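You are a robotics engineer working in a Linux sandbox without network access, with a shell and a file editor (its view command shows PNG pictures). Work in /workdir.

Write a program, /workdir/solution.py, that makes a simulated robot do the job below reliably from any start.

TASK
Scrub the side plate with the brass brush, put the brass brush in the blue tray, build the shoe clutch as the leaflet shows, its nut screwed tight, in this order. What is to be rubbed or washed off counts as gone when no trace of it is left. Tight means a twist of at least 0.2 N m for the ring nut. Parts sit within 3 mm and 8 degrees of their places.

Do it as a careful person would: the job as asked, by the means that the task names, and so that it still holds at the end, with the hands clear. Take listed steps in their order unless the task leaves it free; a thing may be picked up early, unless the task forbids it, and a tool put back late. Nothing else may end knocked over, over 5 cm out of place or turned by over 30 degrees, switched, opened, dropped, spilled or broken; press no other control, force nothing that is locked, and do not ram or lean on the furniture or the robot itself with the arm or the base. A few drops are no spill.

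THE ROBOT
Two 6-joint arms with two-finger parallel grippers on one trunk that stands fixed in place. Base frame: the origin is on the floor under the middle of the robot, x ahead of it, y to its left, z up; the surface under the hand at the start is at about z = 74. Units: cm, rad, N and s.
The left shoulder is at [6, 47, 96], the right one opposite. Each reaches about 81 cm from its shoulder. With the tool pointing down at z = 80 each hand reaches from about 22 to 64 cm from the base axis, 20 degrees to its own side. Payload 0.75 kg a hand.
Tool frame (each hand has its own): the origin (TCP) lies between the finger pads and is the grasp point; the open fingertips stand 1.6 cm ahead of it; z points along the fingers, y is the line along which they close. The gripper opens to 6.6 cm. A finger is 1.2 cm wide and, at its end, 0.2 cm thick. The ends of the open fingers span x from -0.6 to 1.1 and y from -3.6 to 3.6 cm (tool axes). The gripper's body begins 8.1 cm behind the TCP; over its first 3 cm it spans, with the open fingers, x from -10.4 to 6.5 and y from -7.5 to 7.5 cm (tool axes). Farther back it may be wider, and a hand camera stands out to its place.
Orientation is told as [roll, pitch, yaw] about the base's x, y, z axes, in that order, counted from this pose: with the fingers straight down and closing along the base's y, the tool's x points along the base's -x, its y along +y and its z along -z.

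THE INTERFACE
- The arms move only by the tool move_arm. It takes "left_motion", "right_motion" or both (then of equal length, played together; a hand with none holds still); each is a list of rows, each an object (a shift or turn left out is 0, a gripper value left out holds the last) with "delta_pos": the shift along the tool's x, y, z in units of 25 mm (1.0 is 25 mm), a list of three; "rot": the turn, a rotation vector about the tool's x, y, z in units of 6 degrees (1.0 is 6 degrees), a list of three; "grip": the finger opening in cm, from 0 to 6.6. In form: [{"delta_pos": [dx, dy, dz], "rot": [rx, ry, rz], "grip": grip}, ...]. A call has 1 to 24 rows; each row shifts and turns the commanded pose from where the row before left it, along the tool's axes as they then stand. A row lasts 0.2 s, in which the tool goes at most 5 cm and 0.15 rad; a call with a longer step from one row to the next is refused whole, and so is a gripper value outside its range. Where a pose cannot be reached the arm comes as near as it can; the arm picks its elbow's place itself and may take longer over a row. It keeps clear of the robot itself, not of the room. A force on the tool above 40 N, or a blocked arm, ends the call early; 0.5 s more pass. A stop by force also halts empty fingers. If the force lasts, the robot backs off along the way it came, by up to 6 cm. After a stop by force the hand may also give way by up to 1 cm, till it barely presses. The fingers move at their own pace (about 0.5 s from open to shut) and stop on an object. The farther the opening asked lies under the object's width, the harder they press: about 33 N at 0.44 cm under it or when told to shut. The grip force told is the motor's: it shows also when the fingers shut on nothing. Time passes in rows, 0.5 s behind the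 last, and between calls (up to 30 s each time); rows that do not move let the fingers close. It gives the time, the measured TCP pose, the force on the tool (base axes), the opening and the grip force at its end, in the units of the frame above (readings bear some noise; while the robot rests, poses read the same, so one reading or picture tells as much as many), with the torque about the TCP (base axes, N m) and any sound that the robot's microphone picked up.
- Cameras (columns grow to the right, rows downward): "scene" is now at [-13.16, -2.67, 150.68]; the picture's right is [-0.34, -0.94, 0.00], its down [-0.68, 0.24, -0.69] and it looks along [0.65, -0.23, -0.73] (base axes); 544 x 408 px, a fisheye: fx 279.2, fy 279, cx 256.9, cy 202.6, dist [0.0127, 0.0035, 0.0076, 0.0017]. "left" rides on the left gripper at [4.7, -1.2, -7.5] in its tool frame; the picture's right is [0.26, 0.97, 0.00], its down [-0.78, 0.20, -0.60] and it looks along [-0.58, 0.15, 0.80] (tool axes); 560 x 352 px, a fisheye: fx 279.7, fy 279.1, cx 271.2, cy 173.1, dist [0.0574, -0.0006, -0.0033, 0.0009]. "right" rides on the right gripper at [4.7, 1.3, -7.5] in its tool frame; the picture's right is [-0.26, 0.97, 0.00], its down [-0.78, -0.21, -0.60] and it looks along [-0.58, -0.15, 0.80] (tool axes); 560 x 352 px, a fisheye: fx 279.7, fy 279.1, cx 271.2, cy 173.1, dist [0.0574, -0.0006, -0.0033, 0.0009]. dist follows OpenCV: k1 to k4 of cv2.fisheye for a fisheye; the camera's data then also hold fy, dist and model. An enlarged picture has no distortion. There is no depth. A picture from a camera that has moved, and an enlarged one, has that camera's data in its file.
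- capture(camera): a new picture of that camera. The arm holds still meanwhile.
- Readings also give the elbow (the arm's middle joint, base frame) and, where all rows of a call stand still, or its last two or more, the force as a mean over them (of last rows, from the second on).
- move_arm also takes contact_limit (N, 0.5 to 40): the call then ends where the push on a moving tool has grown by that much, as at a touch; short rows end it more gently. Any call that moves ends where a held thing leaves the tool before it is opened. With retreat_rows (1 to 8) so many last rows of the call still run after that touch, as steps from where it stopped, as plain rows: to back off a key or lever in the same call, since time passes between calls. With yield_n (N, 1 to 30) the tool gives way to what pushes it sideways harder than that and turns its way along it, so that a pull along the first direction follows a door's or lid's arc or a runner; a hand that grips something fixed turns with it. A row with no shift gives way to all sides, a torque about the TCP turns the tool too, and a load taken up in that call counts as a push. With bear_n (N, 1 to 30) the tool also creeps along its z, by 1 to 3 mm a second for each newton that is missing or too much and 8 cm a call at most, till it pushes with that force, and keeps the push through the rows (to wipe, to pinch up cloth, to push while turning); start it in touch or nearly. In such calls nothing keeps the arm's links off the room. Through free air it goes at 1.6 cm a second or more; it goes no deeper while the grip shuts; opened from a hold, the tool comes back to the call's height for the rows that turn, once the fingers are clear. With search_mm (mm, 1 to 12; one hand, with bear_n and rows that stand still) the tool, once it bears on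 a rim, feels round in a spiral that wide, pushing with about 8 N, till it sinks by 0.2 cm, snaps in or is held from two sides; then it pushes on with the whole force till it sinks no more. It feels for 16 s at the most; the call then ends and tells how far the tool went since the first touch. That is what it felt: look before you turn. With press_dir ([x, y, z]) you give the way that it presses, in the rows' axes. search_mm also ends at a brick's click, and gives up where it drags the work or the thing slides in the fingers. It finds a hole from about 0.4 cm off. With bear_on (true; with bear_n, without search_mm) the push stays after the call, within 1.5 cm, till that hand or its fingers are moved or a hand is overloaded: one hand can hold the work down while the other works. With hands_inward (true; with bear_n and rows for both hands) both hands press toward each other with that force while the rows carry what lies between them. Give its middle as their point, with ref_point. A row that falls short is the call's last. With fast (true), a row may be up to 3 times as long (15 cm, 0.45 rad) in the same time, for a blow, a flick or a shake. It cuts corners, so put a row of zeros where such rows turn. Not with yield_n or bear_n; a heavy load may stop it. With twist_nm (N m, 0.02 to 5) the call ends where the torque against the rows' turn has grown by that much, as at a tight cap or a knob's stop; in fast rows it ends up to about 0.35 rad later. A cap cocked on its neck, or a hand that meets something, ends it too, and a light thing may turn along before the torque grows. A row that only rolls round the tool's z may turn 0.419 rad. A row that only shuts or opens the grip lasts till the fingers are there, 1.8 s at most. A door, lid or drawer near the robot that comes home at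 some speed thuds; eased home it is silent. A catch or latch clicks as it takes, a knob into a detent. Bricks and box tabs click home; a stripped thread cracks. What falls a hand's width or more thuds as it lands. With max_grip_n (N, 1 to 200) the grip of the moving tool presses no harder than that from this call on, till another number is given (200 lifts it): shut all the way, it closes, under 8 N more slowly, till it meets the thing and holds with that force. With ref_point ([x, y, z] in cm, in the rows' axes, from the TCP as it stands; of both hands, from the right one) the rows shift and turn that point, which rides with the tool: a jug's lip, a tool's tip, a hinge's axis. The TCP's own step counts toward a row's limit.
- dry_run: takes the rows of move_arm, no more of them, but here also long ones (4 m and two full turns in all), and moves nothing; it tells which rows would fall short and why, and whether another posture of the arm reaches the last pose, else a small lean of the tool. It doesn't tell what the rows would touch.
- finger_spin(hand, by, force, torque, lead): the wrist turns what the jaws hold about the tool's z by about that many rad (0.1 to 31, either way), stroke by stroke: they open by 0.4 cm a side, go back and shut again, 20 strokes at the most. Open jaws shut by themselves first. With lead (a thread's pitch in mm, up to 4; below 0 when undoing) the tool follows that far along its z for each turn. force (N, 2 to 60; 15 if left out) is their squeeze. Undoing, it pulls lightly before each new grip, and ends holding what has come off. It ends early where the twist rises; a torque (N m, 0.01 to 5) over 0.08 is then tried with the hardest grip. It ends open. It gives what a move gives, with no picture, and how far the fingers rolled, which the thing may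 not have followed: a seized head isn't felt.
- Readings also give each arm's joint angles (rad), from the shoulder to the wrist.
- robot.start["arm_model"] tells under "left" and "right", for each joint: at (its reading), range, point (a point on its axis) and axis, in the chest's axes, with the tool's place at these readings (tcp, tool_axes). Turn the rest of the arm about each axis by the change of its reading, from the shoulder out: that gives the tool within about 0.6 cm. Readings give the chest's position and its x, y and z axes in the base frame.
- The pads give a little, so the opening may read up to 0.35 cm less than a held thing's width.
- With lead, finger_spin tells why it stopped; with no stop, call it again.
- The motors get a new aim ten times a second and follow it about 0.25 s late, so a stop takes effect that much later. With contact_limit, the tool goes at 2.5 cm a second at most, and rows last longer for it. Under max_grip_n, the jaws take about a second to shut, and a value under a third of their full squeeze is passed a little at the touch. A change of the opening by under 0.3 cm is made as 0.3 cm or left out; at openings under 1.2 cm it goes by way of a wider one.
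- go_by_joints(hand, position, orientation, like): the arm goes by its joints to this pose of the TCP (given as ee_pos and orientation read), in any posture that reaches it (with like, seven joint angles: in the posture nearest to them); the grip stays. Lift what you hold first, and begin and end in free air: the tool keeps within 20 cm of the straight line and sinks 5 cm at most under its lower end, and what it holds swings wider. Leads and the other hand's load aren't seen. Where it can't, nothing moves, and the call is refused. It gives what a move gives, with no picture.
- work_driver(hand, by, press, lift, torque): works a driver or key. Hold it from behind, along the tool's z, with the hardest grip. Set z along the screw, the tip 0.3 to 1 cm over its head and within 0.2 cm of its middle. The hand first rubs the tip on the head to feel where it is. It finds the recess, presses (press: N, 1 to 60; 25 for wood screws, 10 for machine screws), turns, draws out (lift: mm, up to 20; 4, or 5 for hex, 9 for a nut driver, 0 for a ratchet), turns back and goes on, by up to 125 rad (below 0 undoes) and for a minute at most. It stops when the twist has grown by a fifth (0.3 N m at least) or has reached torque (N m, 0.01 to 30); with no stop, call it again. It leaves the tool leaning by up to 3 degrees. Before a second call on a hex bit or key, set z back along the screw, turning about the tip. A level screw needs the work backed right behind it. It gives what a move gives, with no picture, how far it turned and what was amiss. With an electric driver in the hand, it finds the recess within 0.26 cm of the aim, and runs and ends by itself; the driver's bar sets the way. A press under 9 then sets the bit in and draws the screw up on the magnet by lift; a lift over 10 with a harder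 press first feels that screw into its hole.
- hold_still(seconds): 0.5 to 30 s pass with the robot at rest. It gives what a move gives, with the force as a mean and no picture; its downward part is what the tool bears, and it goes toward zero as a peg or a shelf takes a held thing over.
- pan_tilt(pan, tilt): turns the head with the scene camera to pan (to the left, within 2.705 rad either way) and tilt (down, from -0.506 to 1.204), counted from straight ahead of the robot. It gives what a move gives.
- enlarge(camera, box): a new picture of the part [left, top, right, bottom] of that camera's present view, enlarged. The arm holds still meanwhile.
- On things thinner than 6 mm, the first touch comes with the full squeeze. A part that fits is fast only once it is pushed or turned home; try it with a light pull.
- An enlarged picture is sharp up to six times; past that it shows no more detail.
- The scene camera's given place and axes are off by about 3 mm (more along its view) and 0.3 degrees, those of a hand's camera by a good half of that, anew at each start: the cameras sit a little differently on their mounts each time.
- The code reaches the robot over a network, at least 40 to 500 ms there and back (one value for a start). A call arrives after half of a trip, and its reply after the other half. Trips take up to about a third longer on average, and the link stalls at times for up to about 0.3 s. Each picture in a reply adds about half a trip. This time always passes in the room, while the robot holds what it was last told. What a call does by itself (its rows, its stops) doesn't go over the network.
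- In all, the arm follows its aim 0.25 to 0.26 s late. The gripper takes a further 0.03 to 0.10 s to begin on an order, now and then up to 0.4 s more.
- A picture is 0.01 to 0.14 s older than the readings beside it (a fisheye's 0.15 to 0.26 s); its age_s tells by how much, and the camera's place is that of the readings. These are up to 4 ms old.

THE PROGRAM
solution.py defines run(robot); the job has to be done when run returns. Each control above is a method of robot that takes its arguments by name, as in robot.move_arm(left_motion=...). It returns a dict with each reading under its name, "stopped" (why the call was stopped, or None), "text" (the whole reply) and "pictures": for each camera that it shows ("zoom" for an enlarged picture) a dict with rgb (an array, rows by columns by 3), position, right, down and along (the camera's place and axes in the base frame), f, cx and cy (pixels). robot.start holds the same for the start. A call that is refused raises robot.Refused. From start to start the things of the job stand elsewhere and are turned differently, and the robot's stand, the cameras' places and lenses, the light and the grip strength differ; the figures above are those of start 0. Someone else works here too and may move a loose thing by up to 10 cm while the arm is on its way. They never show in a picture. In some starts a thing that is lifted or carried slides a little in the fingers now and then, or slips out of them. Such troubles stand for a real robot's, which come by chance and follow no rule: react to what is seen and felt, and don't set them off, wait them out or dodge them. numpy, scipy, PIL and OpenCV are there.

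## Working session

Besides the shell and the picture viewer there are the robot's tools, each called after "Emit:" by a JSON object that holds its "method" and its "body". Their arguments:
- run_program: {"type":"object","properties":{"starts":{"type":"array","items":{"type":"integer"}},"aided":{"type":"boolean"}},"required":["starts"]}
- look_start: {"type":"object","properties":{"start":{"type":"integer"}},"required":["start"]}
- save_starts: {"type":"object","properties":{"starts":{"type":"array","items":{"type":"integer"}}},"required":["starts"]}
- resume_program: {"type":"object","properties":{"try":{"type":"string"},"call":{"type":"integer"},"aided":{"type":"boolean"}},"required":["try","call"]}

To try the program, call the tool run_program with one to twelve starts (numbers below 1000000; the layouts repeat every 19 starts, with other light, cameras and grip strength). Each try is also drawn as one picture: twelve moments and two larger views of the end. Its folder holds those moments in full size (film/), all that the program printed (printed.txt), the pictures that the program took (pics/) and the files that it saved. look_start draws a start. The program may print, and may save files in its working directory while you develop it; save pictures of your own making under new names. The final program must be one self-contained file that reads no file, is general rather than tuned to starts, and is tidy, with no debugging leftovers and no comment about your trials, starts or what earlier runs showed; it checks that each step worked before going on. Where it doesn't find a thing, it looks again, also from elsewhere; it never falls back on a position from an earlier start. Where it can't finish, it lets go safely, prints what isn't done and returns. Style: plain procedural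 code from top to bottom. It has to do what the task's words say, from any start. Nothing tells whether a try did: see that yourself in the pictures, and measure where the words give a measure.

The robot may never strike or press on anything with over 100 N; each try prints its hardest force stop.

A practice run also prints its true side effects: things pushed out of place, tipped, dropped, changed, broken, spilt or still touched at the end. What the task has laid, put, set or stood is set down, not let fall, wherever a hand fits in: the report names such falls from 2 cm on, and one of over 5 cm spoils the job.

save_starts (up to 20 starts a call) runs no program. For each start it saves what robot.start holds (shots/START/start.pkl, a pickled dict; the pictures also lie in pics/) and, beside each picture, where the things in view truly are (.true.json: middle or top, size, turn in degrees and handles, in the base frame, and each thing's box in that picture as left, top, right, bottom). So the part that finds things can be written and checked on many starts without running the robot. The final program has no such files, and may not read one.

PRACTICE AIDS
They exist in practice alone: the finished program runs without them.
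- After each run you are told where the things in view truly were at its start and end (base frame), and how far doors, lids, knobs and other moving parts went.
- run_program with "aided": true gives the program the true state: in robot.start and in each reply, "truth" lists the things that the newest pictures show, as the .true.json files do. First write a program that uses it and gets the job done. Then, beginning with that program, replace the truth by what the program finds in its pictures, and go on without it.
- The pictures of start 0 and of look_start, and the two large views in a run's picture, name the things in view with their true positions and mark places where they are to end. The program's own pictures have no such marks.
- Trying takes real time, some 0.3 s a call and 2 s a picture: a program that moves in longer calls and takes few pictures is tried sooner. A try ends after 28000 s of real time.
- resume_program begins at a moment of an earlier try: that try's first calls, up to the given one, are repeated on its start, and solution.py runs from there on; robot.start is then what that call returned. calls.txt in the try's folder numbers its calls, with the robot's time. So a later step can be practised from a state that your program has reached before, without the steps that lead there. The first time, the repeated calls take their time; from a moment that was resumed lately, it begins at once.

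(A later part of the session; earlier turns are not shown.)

```bash
cd /workdir && cat src/g_hands.py src/h_scrub.py src/i_build.py src/y_main.py
```

```text
# ---------------------------------------------------------------- looking, taking and putting down

def hand_mask(picture, clouds):
    mask = np.zeros(picture["rgb"].shape[:2], np.uint8)
    for points in clouds:
        cv2.fillConvexPoly(mask, cv2.convexHull(np.round(project(picture, points)).astype(np.int32)), 1)
    return cv2.dilate(mask, np.ones((9, 9)))


def hand_picture(robot, hand, point, radius):
    arm, tool = arms[hand], tool_pose(hand)
    picture = zoom(robot, hand, seen_from(arm["lens"], tool @ arm["mount"]), point, radius)
    picture["mask"] = hand_mask(picture, apply(tool, finger_points(arm["width"])))
    return picture


def near_guesses(picture, thing, pose, reach):
    sight = unit(apply(pose, thing["middle"]) - picture["position"])
    return [shifted(pose, share * reach * sight) for share in ((-0.5, 0, 0.5) if reach > 1 else (0,))]


def see_thing(picture, name, reach):
    """Where a thing that lies within reach of its expected place appears in a hand's picture."""
    thing, pose = world[name]
    others = things_near(middle_of(name), thing["radius"], but=[name, "board", "surroundings"])
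    pose, quality = fit(picture, thing, near_guesses(picture, thing, pose, reach), reach, others, (1.0, 0.1))
    if quality < 0.35:
        raise Failed(f"the {name} is not where it was seen")
    return pose


def see_load(picture, hand):
    """Find how the held thing lies in the hand; it may have slid, or swung about the pads."""
    arm = arms[hand]
    thing, view = world[arm["holds"]][0], seen_from(picture, arm["mount"])
    slack = (0.4, 0.2, 0.4, 0.1, 0.25, 0.15)
    best = fit(view, thing, [arm["in_hand"]], 0.4, (), slack)
    if best[1] < 0.6:
        guesses = [turned_about(arm["in_hand"], TIP, rad([0, swing, spin])) for swing in range(-36, 37, 9) for spin in (-10, 0, 10)]
        best = max(best, fit(view, thing, guesses, 1.0, (), slack, 5), key=lambda found: found[1])
    if best[1] < 0.35:
        raise Failed(f"the {arm['holds']} is not seen in the {hand} hand")
    arm["in_hand"] = best[0]
    carry_along(hand)


def look_at_load(robot, hand):
    name = arms[hand]["holds"]
    point = (middle_of(name) + apply(tool_pose(hand), TIP)) / 2
    see_load(hand_picture(robot, hand, point, world[name][0]["radius"] + 1.5), hand)


def look_at(robot, hand, fixture, reach=0.4):
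    """Find where the hand truly is by a thing that stands still, and how its load lies in it."""
    load = arms[hand]["holds"]
    picture = hand_picture(robot, hand, (middle_of(fixture) + middle_of(load or fixture)) / 2, 9)
    if load:
        see_load(picture, hand)
    correct_hand(hand, pose_of(fixture) @ inverse(see_thing(picture, fixture, reach)) @ tool_pose(hand))


def viewpoint(hand, tool):
    """A pose drawn back along the camera's line of sight till the hand and its load are well clear."""
    away, points = unit(0.35 * UP - (tool @ arms[hand]["mount"])[:3, 2]), hand_points(hand)
    things = things_near(tool[:3, 3], 25, but=[arms[hand]["holds"]])
    poses = [shifted(tool, distance * away) for distance in range(3, 13)]
    return next((pose for pose in poses if gap_to(things, apply(pose, points)).min() > 2), poses[-1])


def go(robot, hand, tool, opening=None):
    move(robot, hand, straight(tool_pose(hand), tool), opening)


def take(robot, hand, name, grasp, rise=2.0):
    """Take a thing by sight and lift it."""
    arm, thing = arms[hand], world[name][0]
    travel(robot, hand, backed_off(pose_of(name) @ grasp["pose"], STAND_OFF), opening_for(grasp["width"]))
    for reach, distance in ((2.5, 2.2), (0.7, 0.0)):
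        point = (middle_of(name) + apply(pose_of(name) @ grasp["pose"], TIP)) / 2
        seen = see_thing(hand_picture(robot, hand, point, thing["radius"] + reach + 1), name, reach)
        too_high = apply(seen, thing["middle"])[2] - middle_of(name)[2]
        world[name] = (thing, raised_by(seen, -too_high))
        correct_hand(hand, raised_by(tool_pose(hand), -too_high))
        go(robot, hand, backed_off(pose_of(name) @ grasp["pose"], distance))
    tool = pose_of(name) @ grasp["pose"]
    if norm(tool_pose(hand)[:3, 3] - tool[:3, 3]) > 0.2:
        follow(robot, hand, [tool])
    set_grip(robot, hand, 0)
    if not -0.7 < arm["width"] - grasp["width"] < 0.4:
        raise Failed(f"the fingers shut to {arm['width']:.1f} cm on the {name}")
    arm.update(holds=name, in_hand=inverse(grasp["pose"]))
    go(robot, hand, raised_by(tool_pose(hand), rise))
    look_at_load(robot, hand)


def let_go(robot, hand, play=1.4):
    """Open the fingers by so much and draw them back."""
    arm = arms[hand]
    arm["holds"] = None
    set_grip(robot, hand, arm["width"] + play)
    follow(robot, hand, straight(tool_pose(hand), raised_by(backed_off(tool_pose(hand), 3.5), 0.5)))


def put_down(robot, hand, pose):
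    """Set the load down in a pose; the arm is soft, so it may aim a little too low."""
    arm = arms[hand]
    travel(robot, hand, raised_by(pose, 2.5) @ inverse(arm["in_hand"]))
    look_at_load(robot, hand)
    go(robot, hand, raised_by(pose, 1.2) @ inverse(arm["in_hand"]))
    follow(robot, hand, straight(tool_pose(hand), raised_by(pose, -0.3) @ inverse(arm["in_hand"]), 0.5))
    world[arm["holds"]] = (world[arm["holds"]][0], pose)
    let_go(robot, hand)


def use_hand(robot, hand):
    park(robot, HANDS[hand == "left"])


def fetch(robot, name, goals, grasps, rise, hands=HANDS):
    """Get a thing into a hand that can bring it to one of the goals. Gives that hand and goal."""
    for _ in range(3):
        _, hand, grasp, pose, is_goal = plan_move(name, goals, grasps, rise, hands)
        use_hand(robot, hand)
        take(robot, hand, name, grasp)
        if is_goal:
            return hand, pose
        put_down(robot, hand, pose)
    raise Failed(f"the {name} was set down and taken again to no avail")


# ---------------------------------------------------------------- scrubbing

BRISTLES = np.array([6.35, 0.0, 0.0])
HEAD_GRASPS = grasp_table(pinches(BRISTLES + 1.2 * UP, polar(1, 90), 1.3, both_ways(0, 12, 24)))
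HEAD_GRASPS["cost"] = 2 * HEAD_GRASPS["cost"] + 0.3 * (HEAD_GRASPS["pose"][:, 0, 0] < 0)


def brush_on_plate(azimuth, yaw, rise=0.0, radius=3.3):
    """The brush flat on the plate's ring at an azimuth; with the same yaw, its handle lies across the centre."""
    axes = rot_z(rad(yaw))
    return frame(pose_of("plate")[:3, 3] + polar(radius, azimuth, 0.2 + rise) - axes @ BRISTLES, axes)


# ---------------------------------------------------------------- building the clutch

PLATE_SEAT, DRUM_SEAT = DISC_TOP + SHOE_HEIGHT, 3.4
HOLES = {"shoe": [polar(PIN_CIRCLE, 0), polar(PIN_CIRCLE, 72)], "plate": [polar(PIN_CIRCLE, a) for a in (0, 120, 240)],
         "drum": [O], "nut": [O]}


def on_holder(z, degrees=0.0):
    return pose_of("holder") @ frame(z * UP, rot_z(rad(degrees)))


def at_height(goal, z):
    return raised_by(goal, pose_of("holder")[2, 3] + z - goal[2, 3])


def misfit(name, goal):
    """How far beside and how far above their places the holes of a part are, at the worst."""
    holes = HOLES[world[name][0]["name"]]
    error = apply(pose_of(name), holes) - apply(goal, holes)
    return norm(error[:, :2], axis=1).max(), error[:, 2].max()


def load_to(hand, pose):
    """The tool pose that brings the load to a pose, if the arm can get there."""
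    tool = pose @ inverse(arms[hand]["in_hand"])
    if joint_room(hand, tool) < -0.1:
        raise Failed(f"the {arms[hand]['holds']} lies so in the hand that its place is out of reach")
    return tool


def hover(robot, hand, goal, look, tolerance, tries=6):
    """Bring the load to a pose in free air, correcting by sight till its holes are in line."""
    for _ in range(tries):
        go(robot, hand, load_to(hand, goal))
        look()
        if misfit(arms[hand]["holds"], goal)[0] < tolerance:
            break


def sink(robot, hand, goal, look):
    """Lower the load onto what it hovers over. Gives whether it went down."""
    for extra in (0.0, 0.3):
        follow(robot, hand, straight(tool_pose(hand), load_to(hand, raised_by(goal, -extra)), 0.35))
        look()
        if misfit(arms[hand]["holds"], goal)[1] < 0.3:
            return True
    return False


def slip_over(robot, hand, goal, top, depth, look, tolerance=0.06):
    """Bring the holes of the load over pins that end at height top, and so deep onto them."""
    for _ in range(4):
        hover(robot, hand, at_height(goal, top + 0.3), look, tolerance)
        if sink(robot, hand, at_height(goal, top - depth), look):
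            return
    raise Failed(f"the {arms[hand]['holds']} does not go on")


def approach_holder(robot, hand, goal):
    travel(robot, hand, viewpoint(hand, load_to(hand, goal)))
    look_at(robot, hand, "holder", 2.5)
    travel(robot, hand, load_to(hand, goal))
    look_at(robot, hand, "holder", 0.8)


def build_in(name, seat):
    built[name] = (world.pop(name)[0], inverse(pose_of("holder")) @ seat)
    world["holder"] = (assembly_shape(), pose_of("holder"))


def check_seat(robot, hand, name, seat):
    world[name] = (world[name][0], seat)
    picture = hand_picture(robot, hand, middle_of("holder"), 7)
    holder = see_thing(picture, "holder", 0.8)
    picture = seen_from(picture, pose_of("holder") @ inverse(holder) @ camera_pose(picture))
    world[name] = (world[name][0], see_thing(picture, name, 0.8))
    beside, above = misfit(name, seat)
    if beside > 0.2 or above > 0.2:
        raise Failed(f"the {name} lies {beside:.1f} cm beside and {above:.1f} cm above its seat")
    build_in(name, seat)


def fit_shoe(robot):
    taken = [yaw_of(seat) for _, seat in built.values()]
    goals = [on_holder(DISC_TOP + 0.6, a) for a in (0, 120, 240) if all(abs(wrap(rad(a) - b)) > 1 for b in taken)]
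    name = next((name for name in SHOES if name in world), None)
    if not name:
        raise Failed("no loose shoe is in sight")
    hand, goal = fetch(robot, name, goals, GRASPS["shoe"], 3.0)

    def look():
        look_at(robot, hand, "holder")

    approach_holder(robot, hand, at_height(goal, PIN_TOP + 1.3))
    slip_over(robot, hand, goal, PIN_TOP, 0.7, look)
    if not any(sink(robot, hand, goal, look) for _ in range(2)):
        raise Failed(f"the {name} does not go on its second pin")
    let_go(robot, hand, 0.7)
    check_seat(robot, hand, name, at_height(goal, DISC_TOP))


def fit_plate(robot):
    hand, goal = fetch(robot, "plate", [on_holder(PIN_TOP - 0.35, a) for a in (0, 120, 240)], GRASPS["plate"], 6.0)

    def look():
        look_at(robot, hand, "holder")

    approach_holder(robot, hand, at_height(goal, SHAFT_TOP + 1.0))
    hover(robot, hand, at_height(goal, SHAFT_TOP + 0.5), look, 0.3)
    hover(robot, hand, at_height(goal, PIN_TOP + 1.3), look, 0.3, 1)
    slip_over(robot, hand, goal, PIN_TOP, 0.55, look)
    let_go(robot, hand, 0.7)
    check_seat(robot, hand, "plate", at_height(goal, PLATE_SEAT))


def look_from_head(robot, hand):
    """Find where the hand truly is by its load, seen from the head; its height is taken as known."""
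    arm, tool = arms[hand], tool_pose(hand)
    thing, pose = world[arm["holds"]]
    picture = zoom(robot, "scene", head["lens"], middle_of(arm["holds"]) - 3 * UP, 11)
    picture["mask"] = hand_mask(picture, [*apply(tool, finger_points(arm["width"])), apply(tool, BODY)])
    seen, quality = fit(picture, thing, [pose], 1.5, (), (0.5, 0.5, 0.5, 0.06, 0.06, 0.001))
    if quality < 0.35:
        raise Failed(f"the {arm['holds']} is not clear to see")
    middle = on_plane(picture, project(picture, apply(seen, thing["middle"])), middle_of(arm["holds"])[2])
    correct_hand(hand, posed_at(thing, middle, seen[:3, :3]) @ inverse(arm["in_hand"]))


def stroke_range(hand, nut, in_hand):
    """The turns of the nut (rad, from its pose) between which the arm can lead it without a break."""
    angles = rad(np.arange(-180, 180, 3))
    tools = np.array([turned_about(nut, nut[:3, 3], angle * UP) @ inverse(in_hand) for angle in angles])
    free = (np.minimum(joint_room(hand, tools), joint_room(hand, raised_by(tools, 1.5))) > 0.12)
    runs = [list(run) for is_free, run in itertools.groupby(range(len(angles)), free.__getitem__) if is_free]
    return angles[max(runs, key=len)][[0, -1]] if runs else np.zeros(2)


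# ---------------------------------------------------------------- the job

def get_ready(robot):
    wake_arms(robot)
    for hand in HANDS:
        move(robot, hand, by_joints(hand, tool_pose(hand), park_pose(hand)), OPEN)
        if arms[hand]["calibration"] < 0.8:
            calibrate_camera(hand, robot.capture(camera=hand)["pictures"][hand])
    robot.pan_tilt(pan=0.03, tilt=0.9)
    head["lens"] = robot.capture(camera="scene")["pictures"]["scene"]


def clear_view(robot):
    for hand in HANDS:
        park(robot, hand)
    survey(robot)
```

```bash
cd /workdir && cat exp1.py log_tail.py build.py fake.py which.py dev.py; ls runs
```

```text
import traceback
def attempt(robot, f, *a):
    try: f(robot, *a); say("OK", f.__name__); return True
    except Exception as e:
        say("FAILED", f.__name__, traceback.format_exc()[-500:] if not isinstance(e, Failed) else e)
        for h in HANDS:
            if tool_pose(h)[2, 3] < 92:
                let_go(robot, h, 1.0); follow(robot, h, straight(tool_pose(h), raised_by(backed_off(tool_pose(h), 3), 3)))
        return False
def scene(robot, point, r):
    p = zoom(robot, "scene", head["lens"], point, r); return p
def tell(robot, *names):
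    r = robot.capture(camera="scene")
    say("truth", [(t["name"], t.get("centre"), t.get("yaw"), t.get("tilt")) for t in r.get("truth", []) if any(n in t["name"] for n in names)])
def exp_scrub(robot):
    goals = [brush_on_plate(a, a, 0.5) for a in range(0, 360, 30)]
    hand, goal = fetch(robot, "brush", goals, HEAD_GRASPS, 3.0, ["left"])
    arm = arms[hand]; P = pose_of("plate")[:3, 3]
    mid = min(range(0, 360, 3), key=lambda a: abs(joints_for(hand, as_read(hand, brush_on_plate(a, a) @ inverse(arm["in_hand"])))[5])); say("yaw0", mid)
    def tool(a, rise, zig=0, radius=3.3): return brush_on_plate(mid + a + zig, mid + np.clip(a, -158, 158), rise, radius) @ inverse(arm["in_hand"])
    def shot(a):
        go(robot, hand, raised_by(tool_pose(hand), 2)); go(robot, hand, tool(a, 5, 0, 1)); look_at(robot, hand, "plate", 1.5)
    travel(robot, hand, tool(0, 5, 0, 1)); look_at(robot, hand, "plate", 2.5)
    for depth, zig, yaws in ((0.5, 0, np.arange(0, 181, 7.5)), (0.5, 17, np.arange(0, -181, -6)), (1.2, 17, np.arange(-180, 1, 6)), (1.2, 17, np.arange(0, 181, 6))):
        travel(robot, hand, tool(yaws[0], 5, 0, 1)); go(robot, hand, tool(yaws[0], 1.0)); look_at(robot, hand, "plate", .8)
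        follow(robot, hand, straight(tool_pose(hand), tool(yaws[0], -depth), .5)); look_at(robot, hand, "plate", .8)
        for part in np.array_split(np.arange(len(yaws)), 3):
            follow(robot, hand, [tool(yaws[k], -depth, zig * (-1) ** k) for k in part])
            look_at(robot, hand, "plate", .8); say("bristles", apply(inverse(pose_of("plate")) @ pose_of("brush"), [(4.6, 0, 0), (8.1, 0, 0)]).ravel())
        shot(yaws[-1]); scene(robot, P, 6)
    lying = rot_y(rad(-3))
    goals = [pose_of("tray") @ frame((0, 0, 0.1), rot_z(rad(a)) @ lying) for a in (0, 180)]
    goal = max(goals, key=lambda g: joint_room(hand, g @ inverse(arm["in_hand"])))
    travel(robot, hand, raised_by(goal, 5) @ inverse(arm["in_hand"])); look_at(robot, hand, "tray", 2.0)
    put_down(robot, hand, goal)
def exp_drum(robot):
    hand, goal = fetch(robot, "drum", [on_holder(DRUM_SEAT, a) for a in range(0, 360, 10)], GRASPS["drum"], 7.5)
    def look(): look_from_head(robot, hand)
    travel(robot, hand, load_to(hand, at_height(goal, 12))); look_at_load(robot, hand); look(); tell(robot, "drum", "holder")
    hover(robot, hand, at_height(goal, 10.4), look, 0.08); tell(robot, "drum", "holder")
    for z in (9.2, 8.3, 7.3, 6.3, 5.3, 4.3, 3.4):
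        follow(robot, hand, straight(tool_pose(hand), load_to(hand, at_height(goal, z)), 0.35)); look_at_load(robot, hand); look()
        if misfit("drum", at_height(goal, z))[1] > 0.5:
            tell(robot, "drum", "holder")
            r = take_readings(robot.move_arm(**{hand + "_motion": [dict(delta_pos=[0, 0, 0])] * 2}, bear_n=10, search_mm=4, press_dir=(-tool_pose(hand)[2, :3]).tolist()))
            arms[hand]["sent"] = pose_for(hand, joints_for(hand, arms[hand]["read"]) - arms[hand]["lag"])
            look_at_load(robot, hand); look(); misfit("drum", at_height(goal, z)); tell(robot, "drum", "holder")
            if pose_of("drum")[2, 3] - BOARD_Z < 4: break
    let_go(robot, hand); tell(robot, "drum", "holder")
    check_seat(robot, hand, "drum", goal)
def exp_nut(robot):
    G = GRASPS["nut"]; pit = np.degrees(np.arccos(np.abs(G["pose"][:, 2, 2]))); G = some(G, (pit > 30) & (pit < 42))
    hand, goal = fetch(robot, "nut", [on_holder(9.4, a) @ posed_at(NUT, O, w) for a in range(0, 360, 10) for w in (UPRIGHT, OVERTURNED)], G, 2.5, [min(HANDS, key=lambda h: norm(SHOULDERS[h] - middle_of('holder')))])
    arm = arms[hand]
    if goal[2, 2] < 0:
        flip = posed_at(NUT, NUT["middle"], OVERTURNED); goal = goal @ flip; arm["in_hand"] = arm["in_hand"] @ flip; carry_along(hand)
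    def look(): look_at(robot, hand, "holder")
    low, high = stroke_range(hand, goal, arm["in_hand"]); say("range", np.degrees([low, high]))
    def at(z, a): return at_height(turned_about(goal, goal[:3, 3], a * UP), z)
    def height(): return pose_of("nut")[2, 3] - BOARD_Z
    approach_holder(robot, hand, at(11, high)); hover(robot, hand, at(10.15, high), look, 0.05)
    for z in (9.6, 9.2):
        follow(robot, hand, straight(tool_pose(hand), load_to(hand, at(z, high)), .3)); look(); misfit("nut", at(z, high))
    for a in np.linspace(high, low, 6)[1:]:
        z = height() - .25
        follow(robot, hand, [load_to(hand, at(z, b)) for b in np.linspace(a + (high - low) / 5, a, 5)[1:]]); look(); misfit("nut", at(z, a))
        say("torque", robot.last[hand + "_torque"])
    tell(robot, "nut")
    grip = arm["in_hand"].copy()
    for stroke in range(7):
        z = height(); arm["holds"] = None; set_grip(robot, hand, 4.4)
        move(robot, hand, [at(z + .1, a) @ inverse(grip) for a in np.linspace(low, high, int((high - low) / .14) + 2)[1:]])
        world["nut"] = (NUT, at(z, high)); pic = hand_picture(robot, hand, middle_of("nut"), 9)
        H = see_thing(pic, "holder", .8); T = pose_of("holder") @ inverse(H); correct_hand(hand, T @ tool_pose(hand)); pic = seen_from(pic, T @ camera_pose(pic))
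        world["nut"] = (NUT, see_thing(pic, "nut", .6)); misfit("nut", at(z, high)); z = height()
        follow(robot, hand, [at(z, high) @ inverse(grip)]); set_grip(robot, hand, 0); arm.update(holds="nut", in_hand=grip.copy())
        follow(robot, hand, [at(z - .15, a) @ inverse(grip) for a in np.linspace(high, low, int((high - low) / .14) + 2)[1:]])
        say("torque", robot.last[hand + "_torque"]); look(); misfit("nut", at(z, low))
    let_go(robot, hand); tell(robot, "nut")
def run(robot):
    robot = Spy(robot); key = round(robot.start["left_ee_pos"][0], 2); which = WHICH[key]
    get_ready(robot); survey(robot)
    for step in which:
        if not attempt(robot, globals()[step]) and step == "fit_shoe": pass
        attempt(robot, clear_view)
# ---- development only
import pickle, time as _time, os as _os
_LOG = open("log.txt", "w"); _N = [0, 0.0]
np.set_printoptions(precision=2, suppress=True, linewidth=200)
def say(*a):
    print(f"[{_N[0]} {_N[1]:.0f}]", *a, file=_LOG, flush=True)
class Spy:
    def __init__(s, r): s.r = r; s.start = r.start; s.Refused = r.Refused; s.last = r.start
    def __getattr__(s, n):
        def call(**k):
            rep = getattr(s.r, n)(**k); _N[0] += 1; _N[1] = rep.get("t", _N[1])
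            if "left_ee_pos" in rep: s.last = rep
            odd = [l for l in rep["text"].split("\n") if not l.startswith(("left_", "right_", "t:", "chest", "head pan", "truth")) and n not in ("enlarge", "capture")]
            if rep.get("stopped") or odd: say("  !", n, rep.get("stopped"), " | ".join(odd)[:400])
            return rep
        return call
def _state(): return dict(arms={h: {k: v for k, v in a.items() if k != "lens"} for h, a in arms.items()}, world={n: (t["name"], p) for n, (t, p) in world.items()}, built={n: (t["name"], p) for n, (t, p) in built.items()})
_zoom = zoom
def zoom(robot, camera, lens, point, radius):
    p = _zoom(robot, camera, lens, point, radius); p["n"] = _N[0]
    q = {k: v for k, v in p.items() if k != "rgb"}; q["jpg"] = cv2.imencode(".jpg", p["rgb"], [1, 97])[1]
    with open("looks.pkl", "ab") as f: pickle.dump(dict(n=_N[0], camera=camera, pic=q, state=_state()), f)
    return p
_fit = fit
def fit(picture, thing, guesses, reach, *a, **k):
    pose, q = _fit(picture, thing, guesses, reach, *a, **k)
    g = min(guesses, key=lambda g: norm(g - pose))
    if "mask" in picture: say("    fit", thing["name"], f"q{q:.2f}", "d", apply(pose, thing["middle"]) - apply(g, thing["middle"]), "r", np.degrees(turn_vector(pose @ inverse(g))).round(1), len(guesses))
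    with open("looks.pkl", "ab") as f: pickle.dump(dict(fit=picture.get("n"), name=thing["name"], pose=inverse(camera_pose(picture)) @ pose, q=q), f)
    return pose, q
_follow = follow
def follow(robot, hand, path, opening=None, **o):
    a = arms[hand]; w0 = a["way"].copy(); s = tool_pose(hand); ok = _follow(robot, hand, path, opening, **o); T = tool_pose(hand)
    dq = (joints_for(hand, a["read"]) - joints_for(hand, as_read(hand, path[-1]))) * 1000
    say("  move", hand[0], len(path), "to", path[-1][:3, 3], "by", path[-1][:3, 3] - s[:3, 3], "err", T[:3, 3] - path[-1][:3, 3], "dq", " ".join(f"{d:.0f}{'*' if x != y else ''}" for d, x, y in zip(dq, w0, a["way"])), "F", np.round(robot.last[hand + "_contact_force"]), f"w{a['width']:.2f}", "" if ok else "STOP")
    return ok
def _traced(name, show=None):
    f = globals()[name]
    def g(*a, **k):
        say(name, *[x for x in a if isinstance(x, (str, float, int))]); t = _time.process_time()
        try: r = f(*a, **k)
        except Failed as e: say(name, "FAILED", e); raise
        if show: say("   ->", name, show(a, r), f"cpu{_time.process_time() - t:.1f}")
        return r
    globals()[name] = g
def _pit(T): return f"p{np.degrees(np.arccos(-T[2, 2])):.0f}{'f' if T[2, 0] > .1 else ''}"
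_traced("plan_move", lambda a, r: f"{r[1]} merit {r[0]:.2f} {_pit(pose_of(a[0]) @ r[2]['pose'])}>{_pit(r[3] @ r[2]['pose'])} to {r[3][:3, 3]} yaw {np.degrees(yaw_of(r[3])):.0f} goal {r[4]}")
_traced("survey", lambda a, r: {n: (middle_of(n).round(1).tolist(), round(np.degrees(lean_of(pose_of(n))))) for n in world if n not in ("surroundings",)})
_traced("take", lambda a, r: f"w {arms[a[1]]['width']} of {a[3]['width']} in hand d {apply(arms[a[1]]['in_hand'] @ a[3]['pose'], TIP) - TIP} r {np.degrees(turn_vector(arms[a[1]]['in_hand'] @ a[3]['pose'])).round(1)}")
for _n in ("put_down", "let_go", "park", "check_seat", "slip_over", "sink", "approach_holder"): _traced(_n)
_correct = correct_hand
def correct_hand(hand, T):
    _correct(hand, T); a = arms[hand]; say("    hand", hand[0], "off", a["offset"], "twist", np.degrees(turn_vector(a["twist"])).round(1), "band", (a["band"] * 1000).round())
_misfit = misfit
def misfit(name, goal):
    r = _misfit(name, goal); holes = HOLES[world[name][0]["name"]]
    say("    misfit", f"z{goal[2, 3] - BOARD_Z:.2f}", *(apply(pose_of(name), holes) - apply(goal, holes)), "r", np.degrees(turn_vector(pose_of(name) @ inverse(goal))).round(1))
    return r
import glob,sys
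src=''.join(open(f).read() for f in sorted(glob.glob('/workdir/src/[a-y]_*.py')))
for f in sys.argv[1:]: src+='\n'+open(f).read()
open('/workdir/solution.py','w').write(src.rstrip()+'\n')
print(len(src.split('\n')),'lines')
"""Offline stand-in: ideal kinematics, blank pictures, fits return their guess."""
import sys,os,pickle,glob,time,numpy as np
from scipy.spatial.transform import Rotation
os.makedirs('/tmp/fake',exist_ok=True); os.chdir('/tmp/fake')
for f in ('looks.pkl',):
    if os.path.exists(f): os.remove(f)
i=int(sys.argv[1]); G={}
exec(compile(open('/workdir/solution.py').read(),'solution.py','exec'),G)
g=type('g',(),{'__getattr__':lambda s,k:G[k]})()
start=pickle.load(open(f'/workdir/shots/{i}/start.pkl','rb'))
pics=[e.get('pic',e) for e in pickle.load(open(sorted(glob.glob(f'/workdir/runs/00[67]_start{i%19}/log.pkl'))[-1],'rb'))]
class R:
    class Refused(Exception): pass
    def __init__(s):
        s.start=start; s.t=0; s.calls=0; s.pics=0
        s.T={h:g.frame(start[h+'_ee_pos'],Rotation.from_euler('xyz',start[h+'_orientation']).as_matrix()@g.TOOL_DOWN) for h in g.HANDS}; s.w={h:6.6 for h in g.HANDS}
    def reply(s,text='',**k):
        s.calls+=1; s.t+=.3; r=dict(t=s.t,stopped=None,text=text,**k)
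        for h,T in s.T.items():
            q=g.joints_for(h,T)+np.array([1.5,10,-1,-1,6,5])*0e-3; T=g.pose_for(h,q)
            r.update({h+'_ee_pos':T[:3,3].tolist(),h+'_orientation':Rotation.from_matrix(T[:3,:3]@g.TOOL_DOWN).as_euler('xyz').tolist(),h+'_grip_width':s.w[h],h+'_contact_force':[0,0,0],h+'_torque':[0,0,0],h+'_grip_force':0})
        return r
    def move_arm(s,**k):
        text=''; n=0
        for h in g.HANDS:
            rows=k.get(h+'_motion',[]); assert len(rows)<=24; n=max(n,len(rows))
            for row in rows:
                d=np.array(row.get('delta_pos',[0,0,0]))*2.5; w=np.array(row.get('rot',[0,0,0]))*np.radians(6); m=3 if k.get('fast') else 1
                assert np.linalg.norm(d)<=5*m and np.linalg.norm(w)<=.15*m,(d,w)
                s.T[h]=s.T[h]@g.frame(d,g.turn(w)); q=g.joints_for(h,s.T[h])
                if (q<g.JOINT_LOW-.2).any() or (q>g.JOINT_HIGH+.1).any() or q[2]<.01: text='out of reach'; print('REACH',h,q.round(2))
                if 'grip' in row:
                    s.w[h]=row['grip']
                    if row['grip']==0:
                        tip=g.apply(s.T[h],g.TIP); n_=min((x for x in g.world if x in g.LOOSE),key=lambda x:g.gap_to([g.world[x]],tip[None])[0])
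                        s.w[h]=dict(shoe=2.35,plate=2.8,drum=3.8,nut=2.6,brush=1.3)[g.world[n_][0]['name']]
        s.t+=.2*n+.5; return s.reply(text)
    def pan_tilt(s,**k): return s.reply()
    def hold_still(s,seconds): s.t+=seconds; return s.reply()
    def capture(s,camera): s.pics+=1; return s.reply(pictures={camera:pics[0] if camera=='scene' else start['pictures'][camera]})
    def enlarge(s,camera,box): s.pics+=1; return s.reply(pictures={'zoom':dict(pics[1],f=400.,rgb=pics[1]['rgb'].copy())})
real=G['survey']; done=[]
def survey(robot):
    if done: r.pics+=5; return
    done.append(1); z=G['zoom']
    G['zoom']=lambda robot,camera,lens,point,radius: pics[1] if radius>40 else min(pics[1:],key=lambda p:np.abs(g.project(p,point)-272).max() if p is not pics[1] else 272-radius*p['f']/100*.8)
    real(robot); G['zoom']=z
    G['fit']=lambda picture,thing,guesses,*a,**k:(guesses[len(guesses)//2],.8)
    G['refine']=lambda picture,thing,pose,*a,**k:(pose,.8)
G['survey']=survey
if len(sys.argv)>2: exec(sys.argv[2],G)
r=R(); t0=time.time(); G['run'](r); print('sim',round(r.t),'calls',r.calls,'pics',r.pics,'cpu',round(time.time()-t0),'real min',round((2.3*(r.t+time.time()-t0)+.3*r.calls+2*r.pics)/60))
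WHICH={35.77: ['exp_scrub', 'fit_plate'], 35.07: ['fit_shoe', 'fit_shoe', 'fit_shoe', 'fit_plate'], 32.71: ['exp_nut', 'fit_shoe'], 33.45: ['exp_drum', 'exp_nut']}
import glob,pickle,sys,time
for f in sorted(glob.glob('/workdir/src/[a-y]_*.py')): exec(compile(open(f).read(),f,'exec'))
def overlay(pic,items,k=1.5,others=()):
    im=cv2.resize(np.ascontiguousarray(pic['rgb']),None,fx=k,fy=k,interpolation=cv2.INTER_CUBIC)
    for j,(thing,pose) in enumerate(items):
        E=visible_edges(pic,thing,pose,[x for i,x in enumerate(items) if i!=j]+list(others))
        for u in project(pic,apply(pose,E[:,:3])): cv2.circle(im,(int((u[0]+.5)*k*8-4),int((u[1]+.5)*k*8-4)),8,[(0,255,0),(255,255,0),(0,255,255),(255,0,255)][j%4],-1,cv2.LINE_AA,3)
    return im
def sheet(ims,out='/workdir/v/a.png',cols=3,size=560):
    ims=[cv2.resize(im,(size,int(size*im.shape[0]/im.shape[1])),interpolation=cv2.INTER_AREA) for im in ims]
    h=max(i.shape[0] for i in ims); W=np.zeros((h*((len(ims)+cols-1)//cols),size*cols,3),np.uint8)
    for j,im in enumerate(ims): W[j//cols*h:j//cols*h+im.shape[0],j%cols*size:j%cols*size+size]=im
    cv2.imwrite(out,W[...,::-1])
def label(im,text):
    im=np.ascontiguousarray(im).copy(); cv2.putText(im,text,(5,24),0,im.shape[1]/900,(255,255,0),2); return im
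def rpose(r,h): return frame(r[h+'_ee_pos'],Rotation.from_euler('xyz',r[h+'_orientation']).as_matrix()@TOOL_DOWN)
np.set_printoptions(precision=2,suppress=True,linewidth=160)
002_start15
003_start15
004_start3
005_start2
005_start7
006_start0
006_start1
006_start10
006_start11
006_start2
006_start3
006_start4
006_start5
006_start6
006_start7
006_start8
006_start9
007_start12
007_start14
007_start15
007_start18
008_start0
008_start3
008_start5
008_start7
```

```bash
cd /workdir && grep -v "joints allow" runs/008_start3/log.txt | cut -c1-230 | head -150
```

```text
[1 2]   move l 8 to [28. 44. 98.] by [-7.77 22.49 -6.96] err [ 0.02 -0.08  0.3 ] dq 9 -22* 6 -15* -13* 10 F [ 8. -1.  3.] w6.61 
[2 5]   move r 11 to [ 28. -44.  98.] by [ -5.99 -34.73  -5.87] err [-0.11 -0.09  0.07] dq -10* -22* 14 8* -16* -20* F [9. 2. 2.] w6.61 
[4 7] survey
[12 7]    -> survey {'board': ([48.0, 8.8, 75.2], 0), 'holder': ([53.5, 8.5, 79.2], 0), 'tray': ([53.4, 30.9, 76.1], 0), 'plate': ([38.1, 23.2, 76.7], 0), 'brush': ([37.3, 6.4, 77.3], 4), 'drum': ([56.8, -17.3, 78.0], 0), 'shoe 1'
[12 7] plan_move brush 3.0
[12 7]    -> plan_move left merit 1.45 p4>p0 to [35.01 23.16 77.3 ] yaw 0 goal True cpu0.1
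[12 7] park right
[12 7] take left brush
[13 13]   move l 15 to [37.07  0.19 82.65] by [  9.08 -43.75 -15.6 ] err [-0.28 -0.44 -1.05] dq -16* 37* -34* 21* 12 -18* F [-11.  17.   2.] w2.81 
[14 13]     fit brush q0.63 d [-0.62 -0.3  -0.3 ] r [-3.9  1.1  1.5] 3
[14 13]     hand l off [0.  0.  0.3] twist [0. 0. 0.] band [ 9. 37. 27. 13. 18. 14.]
[15 15]   move l 2 to [36.82  0.17 80.77] by [ 0.03  0.42 -1.13] err [-0.04  0.6   0.  ] dq 6* -8* 15* -3* 9 4* F [ 12. -20.  -5.] w2.81 
[16 15]     fit brush q0.66 d [ 0.14 -0.11  0.27] r [-0.1  1.9 -0.1] 1
[16 15]     hand l off [0.   0.   0.02] twist [0. 0. 0.] band [ 9. 37. 27. 13. 18. 14.]
[17 16]   move l 2 to [37.09 -0.03 78.57] by [ 0.31 -0.8  -1.92] err [ 0.37 -0.29 -0.05] dq 3 8* -13* -2 -9 8 F [-11.  16.   2.] w2.81 
[18 17]   move l 1 to [37.09 -0.03 78.57] by [-0.37  0.29  0.05] err [-0.52  0.34 -0.09] dq -5* -7* 17* 3* 8* -11* F [ 11. -18.  -6.] w2.81 
[20 19]   move l 2 to [36.57  0.35 80.49] by [0. 0. 2.] err [-0.21  0.27  0.03] dq -1 -3 5* 0 12 -1 F [ 2. -1. -7.] w1.24 
[21 19]     fit brush q0.66 d [ 0.26 -0.06  0.12] r [-1.2  0.1  0.7] 1
[21 19]    -> take w 1.24 of 1.3 in hand d [0.26 0.03 0.1 ] r [-1.2  0.1  0.7] cpu0.4
[21 19] yaw0 144
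[22 24]   move l 18 to [37.69 23.44 84.77] by [ 1.33 22.82  4.24] err [-0.08 -0.01  0.13] dq 8* -12 14* -23* -17* 20* F [ 9. -7. -5.] w1.24 
[23 24]     fit brush q0.63 d [ 0.02  0.   -0.04] r [-0.7  0.4 -0.2] 1
[23 24]     fit plate q0.86 d [-0.12 -0.82 -0.13] r [-1.8  0.9  0.4] 3
[23 24]     hand l off [-0.    0.57  0.18] twist [ 1.8 -0.9 -0.4] band [ 9. 34. 24. 13. 18. 14.]
[24 25]   move l 2 to [37.71 23.46 84.68] by [ 0.1  -0.54 -0.37] err [ 0.24 -0.2  -0.08] dq -4 7* -9* 10 -4 -4 F [-9.  7.  1.] w1.24 
[25 27]   move l 4 to [35.85 24.81 80.68] by [-2.1   1.55 -3.92] err [-0.24  0.18  0.03] dq 1 -3 5* -1 8 -0 F [ 2. -1.  4.] w1.24 
[26 27]     fit brush q0.64 d [ 0.02  0.01 -0.05] r [-0.   0.3 -0.2] 1
[26 27]     fit plate q0.79 d [0.01 0.1  0.04] r [ 1.4 -0.5  1. ] 1
[26 27]     hand l off [0.05 0.6  0.12] twist [ 0.3 -0.4 -1.4] band [ 9. 31. 18. 13. 18. 14.]
[27 28]   move l 4 to [35.86 24.81 79.1 ] by [ 0.2  -0.22 -1.55] err [ 0.05 -0.13  0.84] dq -3* -23 2 4* 9 -11* F [-6.  6. 26.] w1.24 
[28 28]     fit brush q0.60 d [0.17 0.03 0.09] r [ 0.9  0.8 -0.1] 1
[28 28]     fit plate q0.76 d [0.14 0.08 0.19] r [-1.6  1.7  0.3] 1
[28 28]     hand l off [-0.17  0.45 -0.11] twist [ 1.9 -2.  -1.6] band [ 9. 31. 18. 13. 18. 14.]
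[29 31]   move l 9 to [35.69 22.12 79.11] by [-0.01 -2.4  -0.61] err [0.52 0.34 0.6 ] dq 12 -13 -5* 9 12* 0 F [-4.  8. 11.] w1.22 
[30 31]     fit brush q0.63 d [ 0.07 -0.02 -0.05] r [-1.   1.5 -0.1] 1
[30 31]     fit plate q0.66 d [-0.17  0.01 -0.1 ] r [ 2.1 -0.3  1.4] 1
[30 31]     hand l off [0.01 0.59 0.03] twist [-0.2 -1.8 -3. ] band [ 9. 31. 18. 13. 18. 14.]
[30 31] bristles [-0.86  0.17  0.59 -4.32  0.67  0.72]
[31 34]   move l 8 to [37.74 20.64 78.91] by [ 1.36 -1.96 -0.93] err [-0.88  0.79  0.79] dq -4* -51 60 11* -18 362 F [ 9. -7. -2.] w1.24 STOP
[32 34]     fit brush q0.61 d [0.24 0.   0.21] r [-0.3  2.5  0.1] 1
[32 34]     fit plate q0.67 d [-0.26  0.19 -0.05] r [-1.3 -2.6 -0.8] 1
[32 34]     hand l off [0.43 0.32 0.08] twist [ 1.   0.9 -2.2] band [ 9. 31. 18. 13. 18. 14.]
[32 34] bristles [-1.15 -0.81  0.52 -4.11 -2.68  0.63]
[33 37]   move l 8 to [40.19 22.   78.9 ] by [ 2.9   0.84 -0.84] err [-0.78 -0.95  0.81] dq -26 -26 12 -8* -1* 6* F [-9.  1. 18.] w1.24 
[34 37]     fit brush q0.61 d [ 0.04  0.   -0.  ] r [-0.8 -0.2  0.2] 1
[34 37]     fit plate q0.76 d [ 0.07 -0.26  0.15] r [-0.5  1.1  1.1] 1
[34 37]     hand l off [ 0.28  0.53 -0.06] twist [ 1.6 -0.2 -3.3] band [ 9. 31. 18. 13. 18. 14.]
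[34 37] bristles [ 0.12 -1.52  0.35  0.01 -5.02  0.39]
[35 38]   move l 2 to [39.25 21.26 81.58] by [0. 0. 2.] err [0.41 1.16 0.18] dq 30 -12* 13 -7* 2* 9 F [ 4. -5. -8.] w1.24 
[36 40]   move l 3 to [38.3  23.39 84.42] by [-1.36  0.97  2.66] err [-0.5   0.05 -0.17] dq -9* -1 9* 4* 6 -13* F [10. -8. -6.] w1.24 
[37 40]     fit brush q0.64 d [-0.08  0.02  0.11] r [ 0.1 -0.6 -0.1] 1
[37 40]     fit plate q0.84 d [-0.16  0.05  0.2 ] r [ 0.3  1.1 -0.5] 3
[37 40]     hand l off [ 0.29  0.51 -0.27] twist [ 1.4 -1.3 -2.7] band [ 7. 26. 16.  9. 17. 11.]
[39 46]   move l 22 to [38.02 23.24 84.58] by [ 0.21 -0.18  0.54] err [0.35 0.01 0.16] dq 7* -0 -5 -5* -3* 8* F [11. -8. -5.] w1.22 
[40 47]   move l 4 to [36.16 24.59 80.58] by [-2.21  1.34 -4.16] err [-0.22 -0.21  0.08] dq -7* -4* 3 -2 -1 4 F [ 2. -2.  4.] w1.22 
[41 47]     fit brush q0.44 d [0.06 0.01 0.16] r [-1.4  0.6 -0.1] 1
[41 47]     fit brush q0.56 d [-0.55  0.06 -0.28] r [-5.7  0.1  0.2] 27
[41 47]     fit plate q0.69 d [ 0.24 -0.   -0.03] r [0.2 2.1 0. ] 1
[41 47]     hand l off [-0.1   0.53 -0.33] twist [ 1.2 -3.4 -2.7] band [ 7. 26. 16.  9. 17. 11.]
[42 49]   move l 5 to [35.61 25.1  78.66] by [ 0.06  0.7  -1.94] err [ 0.59 -0.12  0.72] dq 4* -14 -10 11 4 -13 F [ 0.  1. 22.] w1.24 
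[43 49]     fit brush q0.67 d [ 0.19 -0.01  0.08] r [ 4.8 -0.6 -0.6] 1
[43 49]     fit plate q0.72 d [0.25 0.03 0.04] r [ 0.5 -1.2 -0.6] 1
[43 49]     hand l off [-0.31  0.5  -0.34] twist [ 0.7 -2.2 -2.1] band [ 7. 26. 16.  9. 17. 11.]
[44 52]   move l 11 to [37.45 26.04 78.86] by [ 1.46  1.09 -0.5 ] err [ 0.5  -0.04  0.55] dq 5* -10* -9 1 4* -2 F [10. -6. -0.] w1.22 
[45 52]     fit brush q0.58 d [ 0.41 -0.02 -0.04] r [ 0.8  1.6 -0.1] 1
[45 52]     fit brush q0.58 d [ 0.41 -0.02 -0.04] r [ 0.8  1.6 -0.1] 27
[45 52]     fit plate q0.80 d [-0.28 -0.06 -0.03] r [-0.3 -0.8 -0.6] 1
[45 52]     hand l off [-0.02  0.55 -0.3 ] twist [ 1.  -1.3 -1.5] band [ 7. 26. 16.  9. 17. 11.]
[45 52] bristles [1.01 1.68 0.37 3.08 4.5  0.46]
[46 56]   move l 10 to [39.9  24.97 78.76] by [ 1.66 -1.08 -0.7 ] err [ 0.68 -0.39  0.65] dq 0* -10 -14 -2* -4* 3 F [11. -8.  5.] w1.22 
[47 56]     fit brush q0.62 d [ 0.09  0.05 -0.08] r [ 0.6  0.2 -0.6] 1
[47 56]     fit plate q0.78 d [ 0.03 -0.21  0.03] r [ 0.5 -1.8  0. ] 1
[47 56]     hand l off [ 0.03  0.78 -0.42] twist [ 0.5  0.4 -1.5] band [ 7. 26. 16.  9. 17. 11.]
[47 56] bristles [ 2.13  0.23  0.31  5.61 -0.18  0.26]
[48 59]   move l 10 to [40.34 22.24 78.69] by [-0.28 -2.57 -0.6 ] err [0.24 0.16 0.52] dq 1 -9 -4 12 10* -10 F [ 2. -1.  1.] w1.22 
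[49 59]     fit brush q0.65 d [-0.03 -0.03 -0.04] r [0.5 0.3 0.1] 1
[49 59]     fit plate q0.82 d [-0.22 -0.03 -0.2 ] r [-0.9  0.9  0.2] 1
[49 59]     hand l off [ 0.2   0.76 -0.2 ] twist [ 1.5 -0.5 -1.6] band [ 7. 26. 16.  9. 17. 11.]
[49 59] bristles [ 1.4  -1.36  0.5   3.87 -3.84  0.59]
[50 60]   move l 2 to [40.76 22.38 81.43] by [0. 0. 2.] err [ 0.05  0.35 -0.42] dq 2 10 0* 12 1 -13* F [-1.  0. -8.] w1.22 
[51 62]   move l 3 to [38.05 22.72 84.11] by [-2.76 -0.    3.1 ] err [-0.21 -0.11  0.11] dq -2* -5 5* -7* -1 11* F [12. -8. -6.] w1.22 
[52 62]     fit brush q0.65 d [ 0.08 -0.04 -0.14] r [ 0.3  0.7 -0.5] 1
[52 62]     fit plate q0.83 d [-0.06  0.04  0.07] r [-0.2  1.   0.3] 3
[52 62]     hand l off [ 0.13  0.69 -0.27] twist [ 1.7 -1.5 -1.9] band [ 6. 26. 15.  8. 17.  9.]
[54 63]   move l 2 to [37.92 22.69 83.93] by [ 0.15  0.14 -0.22] err [0.11 0.11 0.06] dq 5* 0* -2* -2 3 -3 F [-10.   8.   0.] w1.22 
[55 64]   move l 4 to [39.78 21.34 79.93] by [ 1.75 -1.46 -4.06] err [ 0.06 -0.21 -0.07] dq -3* -0 2 -1 -12* -5 F [-9.  6.  3.] w1.22 
[56 64]     fit brush q0.64 d [ 0.   -0.    0.02] r [ 1.6 -0.   0. ] 1
[56 64]     fit plate q0.81 d [ 0.09 -0.13 -0.1 ] r [ 0.3 -0.2 -0.1] 1
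[56 64]     hand l off [ 0.06  0.84 -0.17] twist [ 1.4 -1.3 -1.8] band [ 5. 26. 15.  8. 14.  9.]
[57 66]   move l 5 to [39.8  21.38 77.75] by [ 0.03  0.1  -2.2 ] err [ 0.37 -0.15  1.35] dq 1* -25 -9* 3 19 -3 F [-4.  4. 24.] w1.24 
[58 66]     fit brush q0.44 d [-0.36  0.13 -0.16] r [ 2.  -2.3 -1.1] 1
[58 66]     fit brush q0.52 d [ 0.29 -0.01 -0.03] r [-1.6  1.6  0.5] 27
[58 66]     fit plate q0.77 d [-0.06  0.09  0.2 ] r [ 2.4  4.8 -1.1] 1
[58 66]     hand l off [-0.04  0.89 -0.11] twist [-0.9 -6.1 -0.7] band [ 5. 26. 15.  8. 14.  9.]
[59 70]   move l 11 to [39.21 24.67 77.64] by [-0.86  3.39 -1.53] err [ 0.46 -0.93  1.19] dq -10 -23* -12 -9 -0 8* F [10. -8.  8.] w1.19 
[60 70]     fit brush q0.30 d [ 0.22 -0.25 -0.05] r [-1.6  1.5 -0.1] 1
[60 70]     fit brush q0.71 d [-1.12 -0.    0.5 ] r [-2.   5.6  0.8] 27
[60 70]     fit plate q0.70 d [ 0.06  0.02 -0.1 ] r [-0.1 -3.4  1.2] 1
[60 70]     hand l off [ 0.04  0.83 -0.11] twist [-0.8 -2.6 -1.8] band [ 5. 26. 15.  8. 14.  9.]
[60 70] bristles [ 0.37 -0.27  0.38  3.82 -0.85  0.58]
[61 73]   move l 10 to [37.41 26.11 77.37] by [-2.34  2.43 -1.46] err [ 1.17 -0.49  1.35] dq 4* -23 -23 -1 7 7 F [11. -6.  8.] w1.10 
[62 73]     fit brush q0.71 d [-0.09 -0.01 -0.  ] r [0.2 0.4 0.2] 1
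[62 73]     fit plate q0.89 d [0.03 0.38 0.2 ] r [-2.  -1.2  1.5] 1
[62 73]     hand l off [ 0.1   0.38 -0.25] twist [ 1.1 -1.4 -3.4] band [ 5. 26. 15.  8. 14.  9.]
[62 73] bristles [0.61 0.23 0.25 2.81 2.94 0.32]
[63 76]   move l 10 to [35.1 24.1 77.3] by [-3.55 -1.06 -1.28] err [ 1.3  -0.01  1.24] dq 22 -25 -13 -10* 1 24 F [9. 0. 8.] w1.10 
[64 76]     fit brush q0.66 d [-0.03  0.    0.1 ] r [ 1.8  0.2 -0.4] 1
[64 76]     fit plate q0.83 d [-0.42 -0.53 -0.05] r [-0.5 -0.2 -1.3] 1
[64 76]     hand l off [ 0.5   0.86 -0.19] twist [ 1.5 -1.2 -2.1] band [ 5. 26. 15.  8. 14.  9.]
[64 76] bristles [ 0.3   0.36  0.29 -1.15  3.55  0.19]
[65 78]   move l 2 to [36.79 24.58 80.6 ] by [0. 0. 2.] err [-0.54 -0.7   0.21] dq -22 -4 -6* 3 15* 2 F [ 0. -0. -9.] w1.08 
[66 78]   move l 2 to [37.36 23.64 83.56] by [ 1.11 -0.24  2.75] err [0.03 0.03 0.02] dq 1 -1 -0 2 0 -5 F [ 1.  0. -8.] w1.08 
[67 78]     fit brush q0.72 d [-0.04  0.02  0.1 ] r [0.  0.2 0. ] 1
[67 78]     fit plate q0.85 d [0.56 0.5  0.23] r [ 0.1 -0.   0.1] 3
[67 78]     hand l off [-0.06  0.38 -0.41] twist [ 1.4 -1.2 -2.3] band [ 5. 26. 14.  8. 12.  9.]
[69 80]   move l 2 to [37.3  23.66 83.62] by [0.48 0.47 0.26] err [ 0.02 -0.07 -0.01] dq -0* 3 -4 -2* 4 4* F [  1.  -1. -10.] w1.08 
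[70 82]   move l 4 to [35.44 25.01 79.62] by [-1.89  1.42 -3.99] err [ 0.04 -0.03 -0.09] dq 2 3* -0* -13 -4* 19 F [ 2. -1.  6.] w1.08 
[71 82]     fit brush q0.68 d [-0.01 -0.    0.01] r [-0.2 -0.   0.1] 1
[71 82]     fit plate q0.85 d [-0.12  0.09 -0.38] r [-0.3  0.5  0.4] 1
[71 82]     hand l off [ 0.04  0.29 -0.04] twist [ 1.7 -1.7 -2.7] band [ 5. 26. 14.  7. 12.  8.]
[72 83]   move l 5 to [35.43 25.01 77.43] by [-0.15  0.13 -2.47] err [ 0.4  -0.26  1.21] dq -1 -34 2 11 2 -13 F [-10.   8.  34.] w1.10 
[73 83]     fit brush q0.68 d [ 0.08 -0.02 -0.09] r [-0.4  0.6 -0.1] 1
[73 83]     fit plate q0.75 d [ 0.31 -0.05  0.08] r [-1.9 -0.1  1.2] 1
[73 83]     hand l off [-0.24  0.33 -0.06] twist [ 3.6 -1.6 -3.9] band [ 5. 26. 14.  7. 12.  8.]
[74 86]   move l 11 to [35.74 21.06 77.3 ] by [ 0.18 -3.74 -1.32] err [1.27 1.26 1.04] dq 36* -27 4* 26 14* 1* F [-12.  20.  29.] w1.08 
[75 86]     fit brush q0.48 d [ 0.52 -0.04  0.09] r [-2.2  3.4  1.2] 1
[75 86]     fit brush q0.50 d [-0.5   0.05 -0.28] r [-0.4  0.3 -2. ] 27
[75 86]     fit plate q0.71 d [-0.26 -0.04 -0.03] r [ 2.7 -0.3 -0.5] 1
[75 86]     hand l off [0.04 0.44 0.01] twist [ 0.9 -1.4 -3.4] band [ 5. 26. 14.  7. 12.  8.]
[75 86] bristles [ 0.87 -0.59  0.33 -2.57 -0.33  0.91]
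[76 88]   move l 10 to [38.48 19.53 76.74] by [ 1.2  -2.9  -1.67] err [-1.82  2.96  1.48] dq -50* -266 482 346 -457 422 F [-0. -1.  1.] w1.06 STOP
[77 88]     fit brush q0.34 d [ 0.48 -0.03  0.25] r [-2.5  1.1  0.5] 1
[77 88]     fit brush q0.51 d [-0.16 -0.02 -0.09] r [-0.  -1.  -0.1] 27
[77 88]     fit plate q0.71 d [-0.26  0.18 -0.04] r [-0.9 -0.4 -1.2] 1
[77 88]     hand l off [0.33 0.21 0.04] twist [ 1.8 -0.9 -2.2] band [ 5. 26. 14.  7. 12.  8.]
[77 88] bristles [ 0.96 -0.13  0.37 -2.49 -0.52  0.76]
[78 91]   move l 10 to [41.4  21.34 76.61] by [ 4.45 -0.93 -1.64] err [-3.87  0.18  1.62] dq -202 -282* 510* 345* -413* 450* F [ 5. -7.  1.] w1.04 STOP
[79 91]     fit brush q0.63 d [ 0.19 -0.12  0.3 ] r [1.6 0.1 2.3] 1
[79 91]     fit plate q0.62 d [ 0.05 -0.04 -0.07] r [ 0.8  0.1 -3. ] 1
[79 91]     hand l off [0.36 0.24 0.14] twist [ 1.1 -1.   0.8] band [ 5. 26. 14.  7. 12.  8.]
[79 91] bristles [ 0.65  0.47  0.32 -2.04 -1.76  0.37]
[80 92]   move l 2 to [37.56 21.54 80.33] by [0. 0. 2.] err [ 0.37 -0.33 -0.19] dq 0 5 -4* 9* -19* -8 F [-0.  1. -8.] w1.04 
[81 95]   move l 12 to [39.27 21.93 83.17] by [1.35 0.72 3.03] err [-0.05  0.06  0.02] dq -2 1* 0 4 4 3* F [-11.  10.   2.] w1.04 
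[82 95]     fit brush q0.61 d [0.06 0.07 0.01] r [-0.  -0.7  0.1] 1
[82 95]     fit plate q0.82 d [-0.23 -0.1  -0.32] r [-0.7 -0.1  2.6] 3
[82 95]     hand l off [ 0.22  0.61 -0.09] twist [ 1.8 -1.  -1.8] band [ 5. 26. 14.  7. 18.  8.]
[85 103]   move l 30 to [46.38 30.78 82.15] by [ 7.29  8.42 -0.81] err [ 0.31 -0.24 -0.06] dq 4 8 -10* -23* -12* 12 F [ 2. -1.  4.] w1.04 
[86 103]     fit brush q0.62 d [ 0.09  0.02 -0.04] r [-2.4  0.1  1.1] 1
[86 103]     fit tray q0.67 d [0.09 0.34 0.6 ] r [-4.3  0.   1.3] 3
[86 103]     hand l off [-0.71 -0.09 -0.19] twist [ 6.1 -0.9 -3.2] band [ 5. 26. 14.  7. 18.  8.]
```

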